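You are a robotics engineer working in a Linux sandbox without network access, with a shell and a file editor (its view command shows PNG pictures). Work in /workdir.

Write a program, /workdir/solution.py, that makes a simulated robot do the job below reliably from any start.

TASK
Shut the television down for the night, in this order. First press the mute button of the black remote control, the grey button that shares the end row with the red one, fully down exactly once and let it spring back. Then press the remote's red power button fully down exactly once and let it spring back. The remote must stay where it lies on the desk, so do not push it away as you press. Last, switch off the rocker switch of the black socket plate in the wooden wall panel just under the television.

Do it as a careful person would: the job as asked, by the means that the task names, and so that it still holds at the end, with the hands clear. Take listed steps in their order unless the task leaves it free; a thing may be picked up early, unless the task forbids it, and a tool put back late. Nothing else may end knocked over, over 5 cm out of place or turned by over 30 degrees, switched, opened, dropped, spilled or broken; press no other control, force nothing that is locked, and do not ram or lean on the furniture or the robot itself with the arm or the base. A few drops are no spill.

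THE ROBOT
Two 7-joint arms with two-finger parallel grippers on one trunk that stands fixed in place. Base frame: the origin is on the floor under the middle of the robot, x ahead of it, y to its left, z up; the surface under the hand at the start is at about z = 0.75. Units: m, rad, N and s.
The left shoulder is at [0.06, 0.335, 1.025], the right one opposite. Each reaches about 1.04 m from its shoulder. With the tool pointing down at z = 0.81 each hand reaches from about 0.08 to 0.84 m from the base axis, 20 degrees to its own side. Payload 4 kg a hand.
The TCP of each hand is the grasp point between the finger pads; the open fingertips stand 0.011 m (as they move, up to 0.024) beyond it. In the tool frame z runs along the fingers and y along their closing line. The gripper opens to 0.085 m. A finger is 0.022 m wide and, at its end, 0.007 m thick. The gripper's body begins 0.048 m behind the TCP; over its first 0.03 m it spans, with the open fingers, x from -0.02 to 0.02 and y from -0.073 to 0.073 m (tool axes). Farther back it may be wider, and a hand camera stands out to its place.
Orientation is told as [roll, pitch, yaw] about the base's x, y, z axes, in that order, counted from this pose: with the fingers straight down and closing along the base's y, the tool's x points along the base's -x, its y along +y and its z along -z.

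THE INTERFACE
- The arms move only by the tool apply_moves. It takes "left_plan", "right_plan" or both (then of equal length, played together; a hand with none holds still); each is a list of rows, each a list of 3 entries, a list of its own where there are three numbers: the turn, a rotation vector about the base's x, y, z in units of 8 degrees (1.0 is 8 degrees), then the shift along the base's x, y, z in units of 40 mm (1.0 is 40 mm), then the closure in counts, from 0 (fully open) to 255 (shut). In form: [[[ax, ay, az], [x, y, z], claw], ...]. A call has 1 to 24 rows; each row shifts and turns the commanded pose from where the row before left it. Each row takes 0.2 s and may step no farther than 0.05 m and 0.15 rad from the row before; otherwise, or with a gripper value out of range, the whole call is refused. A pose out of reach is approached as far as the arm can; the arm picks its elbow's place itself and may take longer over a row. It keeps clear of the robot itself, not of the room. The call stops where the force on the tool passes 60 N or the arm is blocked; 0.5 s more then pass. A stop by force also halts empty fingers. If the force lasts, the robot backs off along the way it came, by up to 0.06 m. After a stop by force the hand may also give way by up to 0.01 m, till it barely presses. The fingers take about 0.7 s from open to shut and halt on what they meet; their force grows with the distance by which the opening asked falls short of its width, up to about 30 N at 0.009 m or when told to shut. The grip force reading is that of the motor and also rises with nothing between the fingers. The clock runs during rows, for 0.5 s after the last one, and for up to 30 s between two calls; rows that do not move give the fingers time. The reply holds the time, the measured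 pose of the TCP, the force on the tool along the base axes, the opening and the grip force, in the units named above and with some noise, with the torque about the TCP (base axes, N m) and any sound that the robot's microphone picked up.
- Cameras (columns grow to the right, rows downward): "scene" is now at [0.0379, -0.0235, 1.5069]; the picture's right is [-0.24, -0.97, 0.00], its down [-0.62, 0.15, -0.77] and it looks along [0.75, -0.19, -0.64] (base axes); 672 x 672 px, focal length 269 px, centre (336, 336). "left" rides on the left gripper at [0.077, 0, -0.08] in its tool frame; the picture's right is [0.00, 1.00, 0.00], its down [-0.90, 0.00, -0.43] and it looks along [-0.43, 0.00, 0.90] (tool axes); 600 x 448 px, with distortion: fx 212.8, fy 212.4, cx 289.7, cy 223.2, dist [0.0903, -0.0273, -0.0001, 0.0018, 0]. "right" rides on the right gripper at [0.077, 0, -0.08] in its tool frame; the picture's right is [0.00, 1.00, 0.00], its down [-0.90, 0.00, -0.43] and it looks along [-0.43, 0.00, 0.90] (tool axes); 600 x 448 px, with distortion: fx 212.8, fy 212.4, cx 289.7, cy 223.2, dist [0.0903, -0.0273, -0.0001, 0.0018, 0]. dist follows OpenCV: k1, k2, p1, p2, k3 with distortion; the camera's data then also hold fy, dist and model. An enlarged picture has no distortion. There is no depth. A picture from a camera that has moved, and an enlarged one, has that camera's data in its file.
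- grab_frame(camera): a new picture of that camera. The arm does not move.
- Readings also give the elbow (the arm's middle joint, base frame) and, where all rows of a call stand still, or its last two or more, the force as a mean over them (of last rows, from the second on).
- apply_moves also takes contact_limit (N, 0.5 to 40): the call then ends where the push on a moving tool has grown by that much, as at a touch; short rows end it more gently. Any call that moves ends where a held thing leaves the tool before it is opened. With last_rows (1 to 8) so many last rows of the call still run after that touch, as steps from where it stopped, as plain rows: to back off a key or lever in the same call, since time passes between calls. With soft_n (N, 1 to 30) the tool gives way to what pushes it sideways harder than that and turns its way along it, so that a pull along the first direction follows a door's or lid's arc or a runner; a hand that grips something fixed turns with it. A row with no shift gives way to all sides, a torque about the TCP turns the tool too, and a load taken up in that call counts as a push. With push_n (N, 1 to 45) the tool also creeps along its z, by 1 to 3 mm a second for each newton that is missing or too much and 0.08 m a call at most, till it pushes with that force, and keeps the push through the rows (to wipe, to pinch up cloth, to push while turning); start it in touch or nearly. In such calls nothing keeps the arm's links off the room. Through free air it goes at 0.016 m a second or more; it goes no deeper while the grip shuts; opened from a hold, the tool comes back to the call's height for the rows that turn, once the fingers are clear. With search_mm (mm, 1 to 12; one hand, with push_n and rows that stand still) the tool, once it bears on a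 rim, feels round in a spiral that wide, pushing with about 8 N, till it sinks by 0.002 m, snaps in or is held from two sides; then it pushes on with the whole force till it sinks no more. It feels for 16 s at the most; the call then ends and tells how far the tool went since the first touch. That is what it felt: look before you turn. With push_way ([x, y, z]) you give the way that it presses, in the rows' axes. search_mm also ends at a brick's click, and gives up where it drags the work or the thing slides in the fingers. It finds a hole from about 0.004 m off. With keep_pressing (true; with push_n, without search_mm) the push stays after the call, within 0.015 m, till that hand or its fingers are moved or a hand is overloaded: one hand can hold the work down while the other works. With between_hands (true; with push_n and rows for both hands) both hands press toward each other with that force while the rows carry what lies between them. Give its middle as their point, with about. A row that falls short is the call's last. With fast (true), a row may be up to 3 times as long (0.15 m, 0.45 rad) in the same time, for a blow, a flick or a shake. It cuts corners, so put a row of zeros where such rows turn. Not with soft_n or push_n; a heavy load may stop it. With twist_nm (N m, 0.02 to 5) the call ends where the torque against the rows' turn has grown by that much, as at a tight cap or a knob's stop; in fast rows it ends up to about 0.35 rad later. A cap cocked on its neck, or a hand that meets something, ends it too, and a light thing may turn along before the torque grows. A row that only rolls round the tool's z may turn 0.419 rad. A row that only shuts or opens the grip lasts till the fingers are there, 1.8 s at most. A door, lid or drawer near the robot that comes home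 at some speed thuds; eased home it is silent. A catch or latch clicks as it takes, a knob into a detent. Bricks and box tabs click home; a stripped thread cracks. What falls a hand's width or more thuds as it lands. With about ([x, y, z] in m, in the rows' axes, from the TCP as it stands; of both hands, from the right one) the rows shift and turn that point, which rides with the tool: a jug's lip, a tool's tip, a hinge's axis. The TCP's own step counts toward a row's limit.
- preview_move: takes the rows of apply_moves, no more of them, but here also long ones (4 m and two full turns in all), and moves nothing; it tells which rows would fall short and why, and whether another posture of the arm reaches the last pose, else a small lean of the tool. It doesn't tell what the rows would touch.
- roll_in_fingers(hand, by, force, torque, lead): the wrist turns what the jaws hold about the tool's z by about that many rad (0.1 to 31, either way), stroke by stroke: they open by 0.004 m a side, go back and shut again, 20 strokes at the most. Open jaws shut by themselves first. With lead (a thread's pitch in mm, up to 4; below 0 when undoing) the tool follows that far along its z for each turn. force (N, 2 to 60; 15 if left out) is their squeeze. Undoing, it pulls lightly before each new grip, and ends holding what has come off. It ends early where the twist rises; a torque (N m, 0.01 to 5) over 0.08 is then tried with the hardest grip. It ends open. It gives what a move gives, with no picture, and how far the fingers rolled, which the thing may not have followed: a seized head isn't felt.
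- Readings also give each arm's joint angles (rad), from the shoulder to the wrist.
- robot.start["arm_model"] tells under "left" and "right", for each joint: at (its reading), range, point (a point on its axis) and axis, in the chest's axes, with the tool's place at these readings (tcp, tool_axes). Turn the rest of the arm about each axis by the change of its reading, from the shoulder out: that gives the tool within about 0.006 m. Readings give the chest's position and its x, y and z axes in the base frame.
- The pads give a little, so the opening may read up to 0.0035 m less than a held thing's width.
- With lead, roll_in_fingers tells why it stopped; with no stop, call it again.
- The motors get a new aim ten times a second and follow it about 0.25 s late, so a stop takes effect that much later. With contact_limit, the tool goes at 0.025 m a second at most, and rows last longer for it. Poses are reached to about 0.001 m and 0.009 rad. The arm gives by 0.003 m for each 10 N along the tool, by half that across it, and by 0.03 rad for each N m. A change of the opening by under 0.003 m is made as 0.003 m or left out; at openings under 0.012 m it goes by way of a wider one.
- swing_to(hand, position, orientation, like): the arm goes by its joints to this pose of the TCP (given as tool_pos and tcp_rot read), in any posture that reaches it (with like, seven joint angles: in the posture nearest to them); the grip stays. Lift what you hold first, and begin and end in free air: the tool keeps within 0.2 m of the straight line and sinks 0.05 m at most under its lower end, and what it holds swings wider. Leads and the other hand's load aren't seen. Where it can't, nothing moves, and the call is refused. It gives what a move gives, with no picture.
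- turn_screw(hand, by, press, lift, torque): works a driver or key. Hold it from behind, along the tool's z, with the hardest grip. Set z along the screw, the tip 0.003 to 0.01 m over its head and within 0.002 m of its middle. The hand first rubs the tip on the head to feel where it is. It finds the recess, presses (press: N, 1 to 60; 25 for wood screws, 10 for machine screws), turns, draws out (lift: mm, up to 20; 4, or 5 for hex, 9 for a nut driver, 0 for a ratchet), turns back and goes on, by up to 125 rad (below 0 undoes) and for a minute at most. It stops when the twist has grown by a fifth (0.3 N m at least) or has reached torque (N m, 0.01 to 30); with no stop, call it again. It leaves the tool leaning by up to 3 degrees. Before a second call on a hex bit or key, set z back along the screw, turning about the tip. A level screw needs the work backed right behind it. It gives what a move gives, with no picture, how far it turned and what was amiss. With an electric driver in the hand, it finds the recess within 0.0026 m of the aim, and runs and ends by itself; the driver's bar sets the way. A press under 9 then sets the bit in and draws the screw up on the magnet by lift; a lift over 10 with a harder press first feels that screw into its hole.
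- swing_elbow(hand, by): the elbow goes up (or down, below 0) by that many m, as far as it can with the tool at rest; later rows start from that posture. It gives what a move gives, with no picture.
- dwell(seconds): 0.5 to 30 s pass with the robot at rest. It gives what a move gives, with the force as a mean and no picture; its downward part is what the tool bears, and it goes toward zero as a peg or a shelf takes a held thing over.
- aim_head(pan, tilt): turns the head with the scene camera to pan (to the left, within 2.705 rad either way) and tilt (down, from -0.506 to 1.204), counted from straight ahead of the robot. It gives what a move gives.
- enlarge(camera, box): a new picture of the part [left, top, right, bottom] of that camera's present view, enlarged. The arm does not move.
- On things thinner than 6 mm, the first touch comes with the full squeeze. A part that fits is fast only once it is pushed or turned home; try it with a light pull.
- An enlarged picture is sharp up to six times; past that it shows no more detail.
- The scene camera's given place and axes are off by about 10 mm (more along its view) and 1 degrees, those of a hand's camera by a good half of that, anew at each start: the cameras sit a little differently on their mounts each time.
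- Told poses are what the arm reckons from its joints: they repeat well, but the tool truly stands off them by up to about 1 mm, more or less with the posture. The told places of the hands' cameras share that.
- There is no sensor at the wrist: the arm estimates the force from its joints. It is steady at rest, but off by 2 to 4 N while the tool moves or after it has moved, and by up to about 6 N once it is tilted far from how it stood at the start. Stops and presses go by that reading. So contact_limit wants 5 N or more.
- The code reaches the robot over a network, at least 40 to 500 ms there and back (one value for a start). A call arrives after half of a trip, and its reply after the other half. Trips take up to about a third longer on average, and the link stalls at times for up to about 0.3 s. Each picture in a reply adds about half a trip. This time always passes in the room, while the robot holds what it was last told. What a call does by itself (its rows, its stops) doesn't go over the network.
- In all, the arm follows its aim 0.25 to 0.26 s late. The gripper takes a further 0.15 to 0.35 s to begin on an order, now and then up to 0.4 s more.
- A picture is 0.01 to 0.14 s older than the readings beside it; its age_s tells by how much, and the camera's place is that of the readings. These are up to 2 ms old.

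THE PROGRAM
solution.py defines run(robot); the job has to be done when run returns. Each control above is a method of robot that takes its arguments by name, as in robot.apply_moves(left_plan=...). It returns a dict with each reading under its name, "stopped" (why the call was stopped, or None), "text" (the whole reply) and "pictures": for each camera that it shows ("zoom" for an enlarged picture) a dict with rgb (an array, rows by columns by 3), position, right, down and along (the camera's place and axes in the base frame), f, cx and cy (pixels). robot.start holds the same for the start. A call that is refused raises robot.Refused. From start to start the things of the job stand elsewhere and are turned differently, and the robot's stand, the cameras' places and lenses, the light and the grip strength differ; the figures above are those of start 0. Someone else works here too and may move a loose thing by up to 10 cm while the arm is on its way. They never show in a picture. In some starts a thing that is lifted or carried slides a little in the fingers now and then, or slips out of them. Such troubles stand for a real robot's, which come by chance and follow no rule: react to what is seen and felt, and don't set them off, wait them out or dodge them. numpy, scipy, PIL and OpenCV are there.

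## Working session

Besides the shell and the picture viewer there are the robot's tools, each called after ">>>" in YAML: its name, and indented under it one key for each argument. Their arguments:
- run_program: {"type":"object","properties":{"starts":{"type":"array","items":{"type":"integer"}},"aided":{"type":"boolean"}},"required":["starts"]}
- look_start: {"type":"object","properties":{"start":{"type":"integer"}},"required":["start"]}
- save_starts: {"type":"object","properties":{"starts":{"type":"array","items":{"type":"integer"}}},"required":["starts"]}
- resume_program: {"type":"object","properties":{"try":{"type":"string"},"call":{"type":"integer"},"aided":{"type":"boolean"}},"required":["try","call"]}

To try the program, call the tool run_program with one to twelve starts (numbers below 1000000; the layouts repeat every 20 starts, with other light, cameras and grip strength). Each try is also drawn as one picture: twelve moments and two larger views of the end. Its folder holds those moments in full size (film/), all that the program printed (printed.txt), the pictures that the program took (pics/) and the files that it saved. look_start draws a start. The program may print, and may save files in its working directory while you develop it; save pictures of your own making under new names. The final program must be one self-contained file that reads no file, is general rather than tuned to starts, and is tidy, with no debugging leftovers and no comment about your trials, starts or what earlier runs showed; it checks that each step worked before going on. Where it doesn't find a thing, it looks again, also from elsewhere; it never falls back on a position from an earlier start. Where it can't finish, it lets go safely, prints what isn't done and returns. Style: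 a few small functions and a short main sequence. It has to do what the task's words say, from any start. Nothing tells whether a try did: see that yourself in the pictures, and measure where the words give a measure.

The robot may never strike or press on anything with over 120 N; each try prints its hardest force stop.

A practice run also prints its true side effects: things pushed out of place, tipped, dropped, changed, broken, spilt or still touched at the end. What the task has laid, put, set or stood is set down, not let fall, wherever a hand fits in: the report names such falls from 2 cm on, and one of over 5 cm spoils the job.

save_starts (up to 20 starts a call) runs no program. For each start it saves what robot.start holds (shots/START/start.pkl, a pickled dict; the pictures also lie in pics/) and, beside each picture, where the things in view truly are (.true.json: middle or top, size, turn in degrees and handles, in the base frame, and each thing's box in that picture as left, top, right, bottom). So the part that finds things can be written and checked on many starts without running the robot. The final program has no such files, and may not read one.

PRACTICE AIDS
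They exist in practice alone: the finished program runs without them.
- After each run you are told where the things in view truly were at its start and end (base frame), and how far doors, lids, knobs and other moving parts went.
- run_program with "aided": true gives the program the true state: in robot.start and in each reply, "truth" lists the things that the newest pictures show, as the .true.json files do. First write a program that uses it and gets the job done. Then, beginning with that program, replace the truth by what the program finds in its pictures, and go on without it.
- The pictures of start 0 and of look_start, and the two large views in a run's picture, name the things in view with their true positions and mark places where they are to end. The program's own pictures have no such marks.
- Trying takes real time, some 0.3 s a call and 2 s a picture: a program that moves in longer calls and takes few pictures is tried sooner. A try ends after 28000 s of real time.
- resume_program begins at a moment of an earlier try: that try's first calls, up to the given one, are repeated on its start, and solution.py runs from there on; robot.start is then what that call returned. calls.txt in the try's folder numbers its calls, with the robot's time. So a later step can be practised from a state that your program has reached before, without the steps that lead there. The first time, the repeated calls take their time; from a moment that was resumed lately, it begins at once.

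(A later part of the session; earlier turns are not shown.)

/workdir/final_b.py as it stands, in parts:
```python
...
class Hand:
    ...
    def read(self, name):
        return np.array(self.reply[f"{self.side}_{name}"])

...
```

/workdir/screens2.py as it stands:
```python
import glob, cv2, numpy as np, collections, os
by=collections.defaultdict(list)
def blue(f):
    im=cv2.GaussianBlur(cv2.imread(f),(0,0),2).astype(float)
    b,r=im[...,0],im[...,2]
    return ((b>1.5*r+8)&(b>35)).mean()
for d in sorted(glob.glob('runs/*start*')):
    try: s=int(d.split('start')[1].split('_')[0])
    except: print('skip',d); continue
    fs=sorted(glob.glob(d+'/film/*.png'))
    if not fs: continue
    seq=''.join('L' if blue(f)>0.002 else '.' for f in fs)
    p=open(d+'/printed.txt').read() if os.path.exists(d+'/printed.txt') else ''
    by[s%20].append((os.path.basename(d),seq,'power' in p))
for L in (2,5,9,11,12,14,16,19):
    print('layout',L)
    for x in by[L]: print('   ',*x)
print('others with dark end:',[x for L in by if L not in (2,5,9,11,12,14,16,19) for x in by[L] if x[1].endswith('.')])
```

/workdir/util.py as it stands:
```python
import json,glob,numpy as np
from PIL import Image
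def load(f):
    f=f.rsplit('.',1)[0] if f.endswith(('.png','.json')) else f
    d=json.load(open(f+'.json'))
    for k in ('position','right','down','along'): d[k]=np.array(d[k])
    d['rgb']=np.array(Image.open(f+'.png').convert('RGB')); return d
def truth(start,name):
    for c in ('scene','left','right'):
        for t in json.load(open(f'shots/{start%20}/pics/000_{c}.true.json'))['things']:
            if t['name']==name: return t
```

View /workdir/runs/009_start24/film.png

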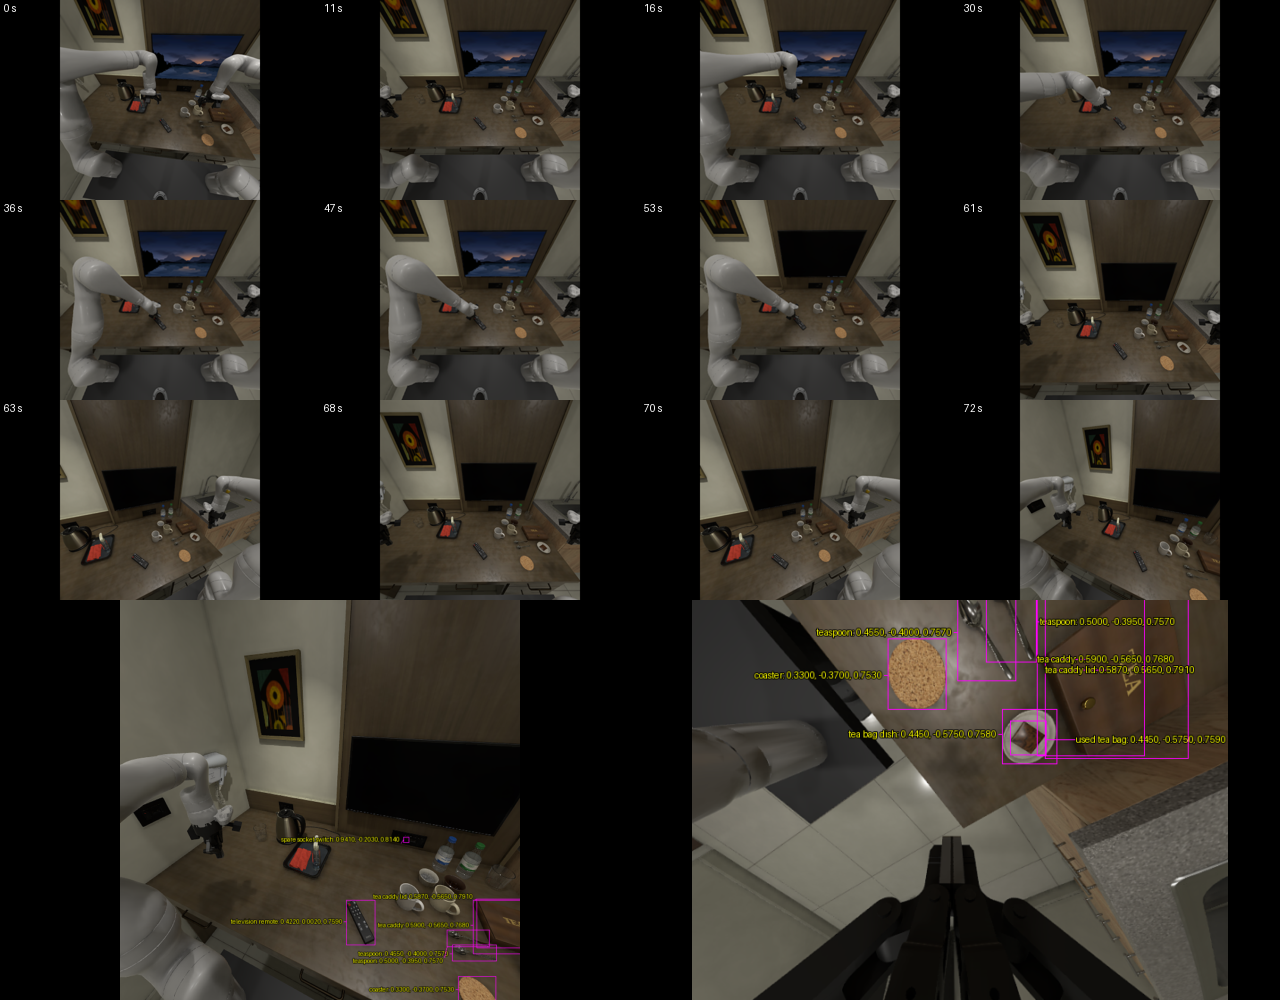

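View /workdir/runs/030_start104/film.png

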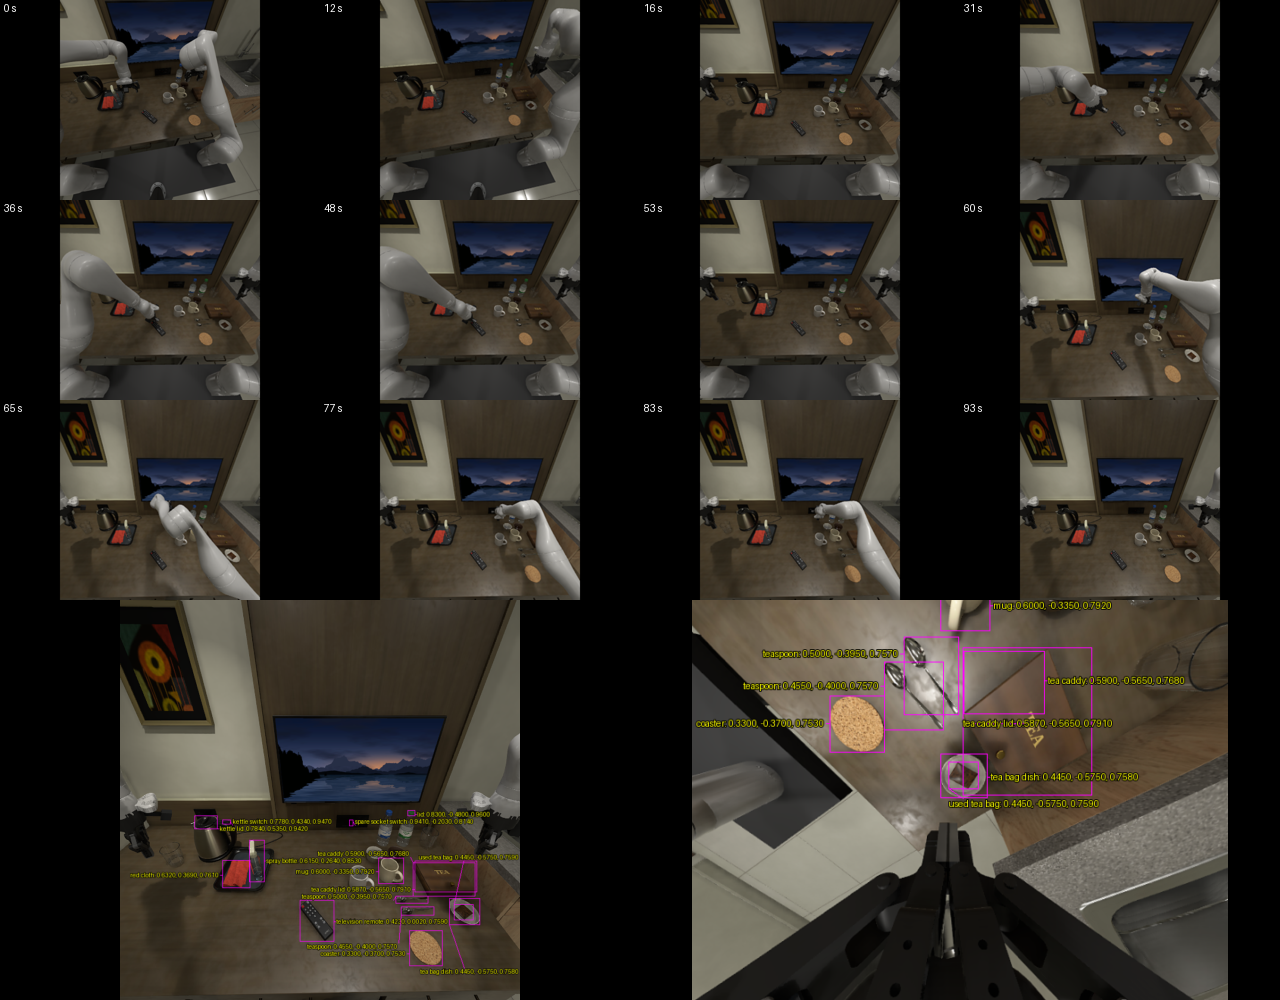

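```bash
cd /workdir && for d in runs/010_start12 runs/012_start12 runs/013_start12 runs/014_start12 runs/024_start44; do echo "=========== $d"; awk '/^def run\(robot\)/{c++} {l[NR]=$0; if($0 ~ /^def run\(robot\)/) last=NR} END{for(i=last-22;i<=NR;i++) print l[i]}' $d/solution.py | tail -62; echo ---; head -c 1500 $d/printed.txt; done; cat runs/010_start25/printed.txt; cat tv.py
```

```text
=========== runs/010_start12
            for hand in hands:
                hand.park()


def run(robot):
    hands = [Hand(robot, "left"), Hand(robot, "right")]
    buttons = [("mute", MUTE), ("power", POWER)]
    try:
        for hand in hands:
            hand.park()
        attempt(robot, hands, lambda: work_remote(robot, hands, buttons), 4)
        attempt(robot, hands, lambda: work_switch(robot, hands), 2)
    except (Trouble, robot.Refused) as trouble:
        undone = [f"the {name} button" for name, _ in buttons] + ["the socket switch"]
        print(f"not done: {', '.join(undone)} ({trouble})")


def tv(robot):
    a = grab(robot, "scene")["rgb"].astype(float)
    return int((a[..., 2] > 1.5 * a[..., 0] + 15).mean() * 1000)


def run(robot):
    hands = [Hand(robot, "left"), Hand(robot, "right")]
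    for hand in hands:
        hand.park()
    for turn in range(2):
        guess = find_remote(robot, hands)
        hand, angles = remote_stance(hands, guess[:3])
        fix = survey(hand, BUTTONS, guess, sight_remote, remote_views(hand, guess[:3], angles))
        print("place", fix.place[:2].round(3), "heading", round(np.degrees(fix.place[3]) + 90) % 360, "tv", tv(robot))
        for depth, step in ((12.5, 2), (15, 0.6), (12.5, 6)):
            hover(hand, fix, angles, POWER)
            hand.shift(-Z * depth * MM, step=step * MM, rest=3)
            down = (hand.reply.get("heard"), hand.read("ft_force").round(1)[2], tv(robot))
            hand.shift(Z * 0.03, step=4 * MM)
            print(depth, step, "down", down, "up", hand.reply.get("heard"), tv(robot))
        if turn:
            break
        mid = placed(np.array([0, -0.063, 0]), fix.place)
        head = fix.place[3] + np.pi / 2
        head += np.pi * np.round((hand.angles[0] - head) / np.pi)
        a = np.array([head, 0, 0])
        hand.shift(0.1 * Z)
        hand.move(mid + 0.12 * Z + tool_axes(a) @ (EDGE * X), a)
        global SHUT
        SHUT = 0
        hand.shift(0 * Z, rest=4)
        hand.shift(-0.144 * Z, rest=1)
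        SHUT = 255
        hand.shift(0 * Z, rest=5)
        hand.shift(0.1 * Z)
        want = np.radians(15 if guess[1] < 0 else 120)
        by = (want - fix.place[3] - np.pi / 2 + np.pi) % (2 * np.pi) - np.pi
        b = a + [by, 0, 0]
        hand.move(np.array([0.33, 0.10, hand.edge()[2]]), b)
        hand.shift(-0.1 * Z, rest=1)
        SHUT = 0
        hand.shift(0 * Z, rest=5)
        hand.shift(0.12 * Z)
        SHUT = 255
        hand.park()
---
place [ 0.373 -0.095] heading 333 tv 59
12.5 2 down ('click', np.float64(12.4), 59) up None 59
15 0.6 down (None, np.float64(16.0), 59) up None 59
12.5 6 down ('click', np.float64(11.8), 59) up None 59
place [0.379 0.113] heading 16 tv 59
12.5 2 down ('click', np.float64(11.5), 0) up None 0
15 0.6 down (None, np.float64(16.8), 59) up None 0
12.5 6 down ('click', np.float64(10.9), 59) up None 59
=========== runs/012_start12
    except (Trouble, robot.Refused) as trouble:
        undone = [f"the {name} button" for name, _ in buttons] + ["the socket switch"]
        print(f"not done: {', '.join(undone)} ({trouble})")


def tv(robot):
    r = robot.grab_frame(camera="scene")
    a = r["pictures"]["scene"]["rgb"].astype(float)
    return (a[..., 2] > 1.5 * a[..., 0] + 15).mean() > 0.01


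def refit(hand, fix, angles):
    hand.move(backed_off(fix.place[:3], angles, 0.09), angles)
    picture = hand.look()
    pixels = {i: p for i, p in button_pixels(picture, fix).items() if p is not None}
    def res(v):
        pl = fix.place + [v[0], v[1], 0, v[2]]
        return np.append((project(picture, placed(BUTTONS, pl)[list(pixels)], fix.mount) - list(pixels.values())).ravel(), v[2] * 20)
    v = least_squares(res, np.zeros(3), x_scale=0.01).x
    return Fix(fix.place + [v[0], v[1], 0, v[2]], fix.mount)


def run(robot):
    hands = [Hand(robot, "left"), Hand(robot, "right")]
    for hand in hands:
        hand.angles = PARK_ANGLES * hand.sign
    guess = find_remote(robot, hands)
    hand, angles = remote_stance(hands, guess[:3])
    fix = survey(hand, BUTTONS, guess, sight_remote, remote_views(hand, guess[:3], angles))
    state = tv(robot)
    for depth, up in ((14, 1.0), (14, 4), (14, 40), (12, 4), (12, 40)):
        log = []
        for i in range(12):
            if i % 3 == 0:
                fix = refit(hand, fix, angles)
            top = placed(BUTTONS[POWER], fix.place) + MM * Rotation.from_rotvec(angles[0] * Z).apply(X)
            hand.move(top + 12 * MM * Z, angles)
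            hand.settle(top + 6 * MM * Z)
            hand.clicks = 0
            hand.shift(-Z * depth * MM, step=2 * MM, rest=3)
            force, mid = hand.read("ft_force")[2], tv(robot)
            hand.shift(Z * (0.03 if up > 2 else 0.014), step=up * MM)
            end = tv(robot)
            log.append(f"{force:.0f}{'' if mid != state else 'D'}{'' if end == mid else 'U'}{'' if hand.clicks == 1 else 'c%d' % hand.clicks}")
            state = end
        print(depth, up, *log, fix.place.round(4))
---
14 1.0 15D 14 15 16 17 15 14 14 14 14 15 15 [0.3779 0.1111 0.772  4.9754]
14 4 13 14 13 13 13U 14 17 13 14 14D 14 14 [0.3775 0.1113 0.772  4.9751]
14 40 13 14 13U 13 12 13 14 13 14 16 14 14 [0.3732 0.1151 0.772  4.9938]
12 4 9 9 8 8 7 9 8 10 7 8 8 10 [0.3713 0.1153 0.772  4.9987]
12 40 9 9 9D 9 7 10 9 8 10 9 7 10 [0.3705 0.1162 0.772  5.0046]
=========== runs/013_start12
        attempt(robot, hands, lambda: work_switch(robot, hands), 2)
    except (Trouble, robot.Refused) as trouble:
        undone = [f"the {name} button" for name, _ in buttons] + ["the socket switch"]
        print(f"not done: {', '.join(undone)} ({trouble})")

def tv(robot):
    r = robot.grab_frame(camera="scene")
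    a = r["pictures"]["scene"]["rgb"].astype(float)
    return (a[..., 2] > 1.5 * a[..., 0] + 15).mean() > 0.01


def refit(hand, fix, angles):
    hand.move(backed_off(fix.place[:3], angles, 0.09), angles)
    picture = hand.look()
    pixels = {i: p for i, p in button_pixels(picture, fix).items() if p is not None}
    def res(v):
        pl = fix.place + [v[0], v[1], 0, v[2]]
        return np.append((project(picture, placed(BUTTONS, pl)[list(pixels)], fix.mount) - list(pixels.values())).ravel(), v[2] * 20)
    v = least_squares(res, np.zeros(3), x_scale=0.01).x
    return Fix(fix.place + [v[0], v[1], 0, v[2]], fix.mount)


def run(robot):
    hands = [Hand(robot, "left"), Hand(robot, "right")]
    for hand in hands:
        hand.angles = PARK_ANGLES * hand.sign
    guess = find_remote(robot, hands)
    hand, angles = remote_stance(hands, guess[:3])
    fix = survey(hand, BUTTONS, guess, sight_remote, remote_views(hand, guess[:3], angles))
    state = [tv(robot)]
    top = placed(BUTTONS[POWER], fix.place) + MM * Rotation.from_rotvec(angles[0] * Z).apply(X)
    hand.move(top + 12 * MM * Z, angles)
    hand.settle(top + 3 * MM * Z)
    z = lambda: hand.edge()[2] * 1000 - 700
    def step(dz, look=True):
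        hand.shift(Z * dz * MM, step=2 * MM, rest=1)
        now = tv(robot) if look else state[0]
        out = f"{z():.1f}/{hand.read('ft_force')[2]:.0f}" + (f"<{hand.reply['heard']}>" if hand.reply.get("heard") else "") + ("T" if now != state[0] else "")
        state[0] = now
        return out
    log = []
    while hand.read("ft_force")[2] < 7:
        log.append(step(-0.35, z() < 71.6))
    print("down", *log)
    for h in (69.3, 69.6, 69.9, 70.2, 70.5, 70.8, 71.2):
        log, total = [], 0
        while z() < h:
            log.append(step(0.4, False)); total += 0.4
        print("up to", h, log[-1], step(0), "down", step(-total))
    hand.shift(6 * MM * Z)
    d = -6 * MM * Z
    hand.play([(0 * Z, d / 3)] * 3 + [(0 * Z, 0 * Z)] * 2 + [(0 * Z, -d / 3)] * 3 + [(0 * Z, 0 * Z)] * 2 + [(0 * Z, d / 3)] * 3 + [(0 * Z, 0 * Z)] * 2)
    print("double", repr(hand.reply.get("heard")), [l for l in hand.reply["text"].split("\n") if "click" in l], tv(robot) != state[0])
    hand.shift(0.05 * Z)
---
down 75.0/2 75.0/2 73.7/2 73.7/2 73.7/2 72.8/2 72.8/2 72.8/2 72.0/1 72.5/0 71.5/1 71.6/1 71.5/1 70.8/2 70.8/2 70.8/2 70.5/3<click>T 70.5/3 70.0/4 70.0/4 69.5/4 69.2/4 69.2/4 69.2/5 69.2/5 69.1/7
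up to 69.3 69.7/4 69.7/4 down 69.1/6
up to 69.6 69.7/4 69.7/4 down 69.1/7
up to 69.9 70.2/4 70.2/4 down 69.1/7
up to 70.2 70.7/3 70.6/3 down 69.1/6T
up to 70.5 70.7/3 70.7/3 down 68.9/6
up to 70.8 71.2/3 71.1/3 down 69.0/6<click>T
up to 71.2 72.5/2 72.4/2 down 69.1/6<click>
double 'click, click' ['heard: click, click'] False
=========== runs/014_start12
        attempt(robot, hands, lambda: work_switch(robot, hands), 2)
    except (Trouble, robot.Refused) as trouble:
        undone = [f"the {name} button" for name, _ in buttons] + ["the socket switch"]
        print(f"not done: {', '.join(undone)} ({trouble})")

def tv(robot):
    r = robot.grab_frame(camera="scene")
    a = r["pictures"]["scene"]["rgb"].astype(float)
    return (a[..., 2] > 1.5 * a[..., 0] + 15).mean() > 0.01


def refit(hand, fix, angles):
    hand.move(backed_off(fix.place[:3], angles, 0.09), angles)
    picture = hand.look()
    pixels = {i: p for i, p in button_pixels(picture, fix).items() if p is not None}
    def res(v):
        pl = fix.place + [v[0], v[1], 0, v[2]]
        return np.append((project(picture, placed(BUTTONS, pl)[list(pixels)], fix.mount) - list(pixels.values())).ravel(), v[2] * 20)
    v = least_squares(res, np.zeros(3), x_scale=0.01).x
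    return Fix(fix.place + [v[0], v[1], 0, v[2]], fix.mount)


def run(robot):
    hands = [Hand(robot, "left"), Hand(robot, "right")]
    for hand in hands:
        hand.angles = PARK_ANGLES * hand.sign
    guess = find_remote(robot, hands)
    hand, angles = remote_stance(hands, guess[:3])
    fix = survey(hand, BUTTONS, guess, sight_remote, remote_views(hand, guess[:3], angles))
    print(hand.side, np.degrees(angles))
    state = [tv(robot)]
    O = 0 * Z
    def toggled():
        now = tv(robot); t = now != state[0]; state[0] = now
        return t
    def clicks():
        return str(hand.reply.get("heard")).count("click")
    def over():
        top = placed(BUTTONS[POWER], fix.place) + MM * Rotation.from_rotvec(angles[0] * Z).apply(X)
        hand.move(top + 7 * MM * Z, angles)
        hand.settle(top + 6 * MM * Z)
    over()
    hand.shift(-15 * MM * Z, step=2 * MM, rest=2)
    toggled()
    log = ""
    for i in range(40):
        hand.play([(O, 3 * MM * Z), (O, O), (O, -3 * MM * Z), (O, O)] * 2)
        log += ("T" if toggled() else ".") + "c" * clicks()
    print("wiggle under load", log, hand.read("ft_force"), hand.edge())
    hand.shift(0.03 * Z)
    toggled()
    for name, rows, depth in (("quick", 1, 13), ("medium", 3, 13)):
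        log = ""
        for i in range(60):
            if i % 4 == 0:
                fix = refit(hand, fix, angles)
            over()
            hand.play([(O, -depth * MM * Z / rows)] * rows + [(O, O)] * 2)
            log += ("." if toggled() else "D") + ("" if clicks() == 1 else str(clicks()))
            hand.play([(O, 0.025 * Z)])
            log += ("U" if toggled() else "") + "c" * clicks()
        print(name, log, fix.place.round(4))
---
left [52.11024794 22.          0.        ]
wiggle under load ........................................ [-1.8  0.4 15.9] [0.37700906 0.1251895  0.7686299 ]
quick ............................................................ [0.3612 0.1269 0.7719 5.0594]
medium ........U.D............D........D...................D........ [0.3388 0.145  0.7719 5.1068]
=========== runs/024_start44


















import sys
sys.path.insert(0, "/workdir")
from harness import *

def run(robot):
    hand, angles, fix = begin(robot, False)
    print(hand.side, np.degrees(angles), np.degrees(fix.place[3]))
    state = [tv(robot)]
    def toggled():
        now = tv(robot); t = now != state[0]; state[0] = now
        return t
    for rel in (15, 45):
        log, slides = "", []
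        for i in range(60):
            if i % 4 == 0:
                new = refit(hand, fix, angles)
                slides.append(round(np.linalg.norm(new.place[:2] - fix.place[:2]) * 1000, 1))
                fix = new
                off = (angles[0] - fix.place[3]) % (np.pi / 2)
                angles = angles + [np.radians(rel) - off, 0, 0]
            over(hand, fix, angles, POWER)
            hand.clicks = 0
            try:
                hand.shift(-13 * MM * Z, rest=3)
            except Trouble:
                log += "STOP"
            log += ("." if toggled() else "D")
            hand.shift(23 * MM * Z)
            log += ("U" if toggled() else "") + ("" if hand.clicks == 1 else str(hand.clicks))
        print(rel, log, [float(s) for s in slides])
---
   view 5 [16, 16, 16, 16, 16] [ 472.4   41.7  772.9 5381.8] 0.25
left [146.68572856  22.           0.        ] 308.3523786223548
15 .D..DDDDDDDDDDDDDDDDDDDDDDDDDDDDDDDDDDDDDDDDDDDDDDDDDDDDDDDD [0.5, 2.4, 1.0, 1.8, 1.2, 1.1, 0.4, 2.2, 0.1, 1.3, 1.1, 0.3, 1.2, 2.4, 1.8]
45 DDDDDDDDDDDDDDDDDDDDDDDDDDDDDDDDDDDDDDDDDDDDDDDDDDDDDDDDDDDD [0.5, 0.9, 2.0, 0.3, 3.3, 2.0, 2.0, 0.8, 0.4, 2.0, 2.5, 3.5, 1.9, 1.7, 1.6]
place [0.392 0.194] heading 15 tv 53
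12.5 2 down ('click', np.float64(6.8), 0) up None 0
15 0.6 down (None, np.float64(15.0), 53) up None 53
12.5 6 down ('click', np.float64(7.2), 0) up None 0
place [0.303 0.145] heading 120 tv 0
12.5 2 down ('click', np.float64(13.3), 0) up None 0
15 0.6 down (None, np.float64(19.9), 0) up None 0
12.5 6 down ('click', np.float64(11.2), 0) up None 0
import sys,glob,numpy as np
from PIL import Image
from util import truth
for d in sorted(glob.glob('runs/*_start*')):
    if len(sys.argv)>1 and d[5:8]<sys.argv[1]: continue
    n=int(d.split('start')[1].split('_')[0]); out=[]
    for f in sorted(glob.glob(d+'/film/*.png')):
        a=np.array(Image.open(f).convert('RGB')).astype(float)
        out.append(int(((a[...,2]>1.5*a[...,0]+15)).mean()*1000))
    t=truth(n,'television remote'); sw=truth(n,'spare socket switch')
    p=open(d+'/printed.txt').read()
    c=np.array(t['centre']); h=t['yaw']+90
    print(d[5:],'P' if 'power' in p.replace('the power','') else '-',out[-6:],c[:2],'head',(h+180)%360-180, 'sw',sw and sw['centre'][:2])
```

```bash
cd /workdir && python - <<'EOF'
exec(open('screens2.py').read().split("for L in (2")[0])
for L in (4,13): 
    print('layout',L)
    for x in by[L]: print('   ',*x)
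EOF
cat runs/015_start44/printed.txt | cut -c1-160
```

```text
layout 4
    009_start24 LLLLLL...... True
    015_start44 LLLLLLLLLLLL True
    024_start44 L........... False
    030_start104 LLLLLLLLLLLL True
    032_start266124 LLLLLLLLLLLL True
layout 13
    008_start13 LLLLLLLLLLLL True
    025_start33 LLLLLLLLLLLL True
    031_start113 LLLLLLLLLLLL True
    032_start777013 LLLLLLLLLLLL True
   guess [0.491 0.052 0.771 5.393] left [147.  22.   0.]
   view 5 [16, 16, 16, 16, 16] [ 472.5   41.7  773.1 5382.5] 0.24
   confirm 10 10 0.9
   confirm 0 0 0
   push 13.0 5 1 [479.8  32.3 769.2]
   push 15.0 7 1 [479.9  32.2 769.2]
mute button pressed
   confirm 16 16 1.5
   confirm 8 8 1.5
   push 13.0 7 1 [464.7  51.6 769.2]
power button pressed
   plate [ 0.932 -0.194  0.853  0.   ] right [  0. -50.   0.]
   view 5 [1, 1, 1, 1, 1] [ 935.4 -203.5  829.1   -0. ] 0.09
   push 13.0 6 1 [ 939.7 -203.6  827. ]
   push 15.0 11 1 [ 939.8 -203.5  827.1]
   after [1.78 0.3 ]
socket switched off
```

```bash
cd /workdir && python - <<'EOF'
import numpy as np, itertools
from util import truth
cases=[]
for L in range(20):
    r=truth(L,'television remote'); w=np.array(truth(L,'spare socket switch')['centre'])
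    a=np.radians(r['yaw']+90); d=np.array([np.cos(a),np.sin(a),0])
    cases.append((f'L{L}',np.array(r['centre'])+0.077*d-w,d,{5:1,16:1,4:.5}.get(L,0)))
for name,p,h,w,y in (('t12',(0.379,0.113),16,(0.941,-0.153,0.814),1),('t25',(0.303,0.145),120,(0.941,-0.103,0.814),0)):
    a=np.radians(h); d=np.array([np.cos(a),np.sin(a),0])
    cases.append((name,np.array([*p,0.759])+0.014*d-w,d,y))
def ang(rx): return np.array([np.degrees(np.arccos((rx-t)@d/np.linalg.norm(rx-t))) for _,t,d,_ in cases])
y=np.array([c[3] for c in cases]); ok=[]
for dy,dz in itertools.product(np.arange(-0.4,0.5,0.02),np.arange(0.06,0.5,0.02)):
    A=ang(np.array([0,dy,dz])); e=A[y==.5][0]
    if A[y==1].max()<e<A[y==0].min(): ok.append((round(dy,2),round(dz,2),round(e,1)))
ok=np.array(ok); print(len(ok),'fits; y from switch',ok[:,0].min(),ok[:,0].max(),'z',ok[:,1].min(),ok[:,1].max(),'cone',ok[:,2].min(),ok[:,2].max())
print({c[0]:round(a) for c,a in zip(cases,ang(np.array([0,0.34,0.08])))})
EOF
cmp solution.py final_b.py && echo unchanged
```

```text
258 fits; y from switch 0.24 0.48 z 0.06 0.48 cone 21.1 58.4
{'L0': 71, 'L1': 161, 'L2': 78, 'L3': 106, 'L4': 32, 'L5': 18, 'L6': 132, 'L7': 71, 'L8': 143, 'L9': 57, 'L10': 142, 'L11': 42, 'L12': 54, 'L13': 45, 'L14': 101, 'L15': 167, 'L16': 15, 'L17': 105, 'L18': 154, 'L19': 51, 't12': 16, 't25': 112}
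unchanged
```

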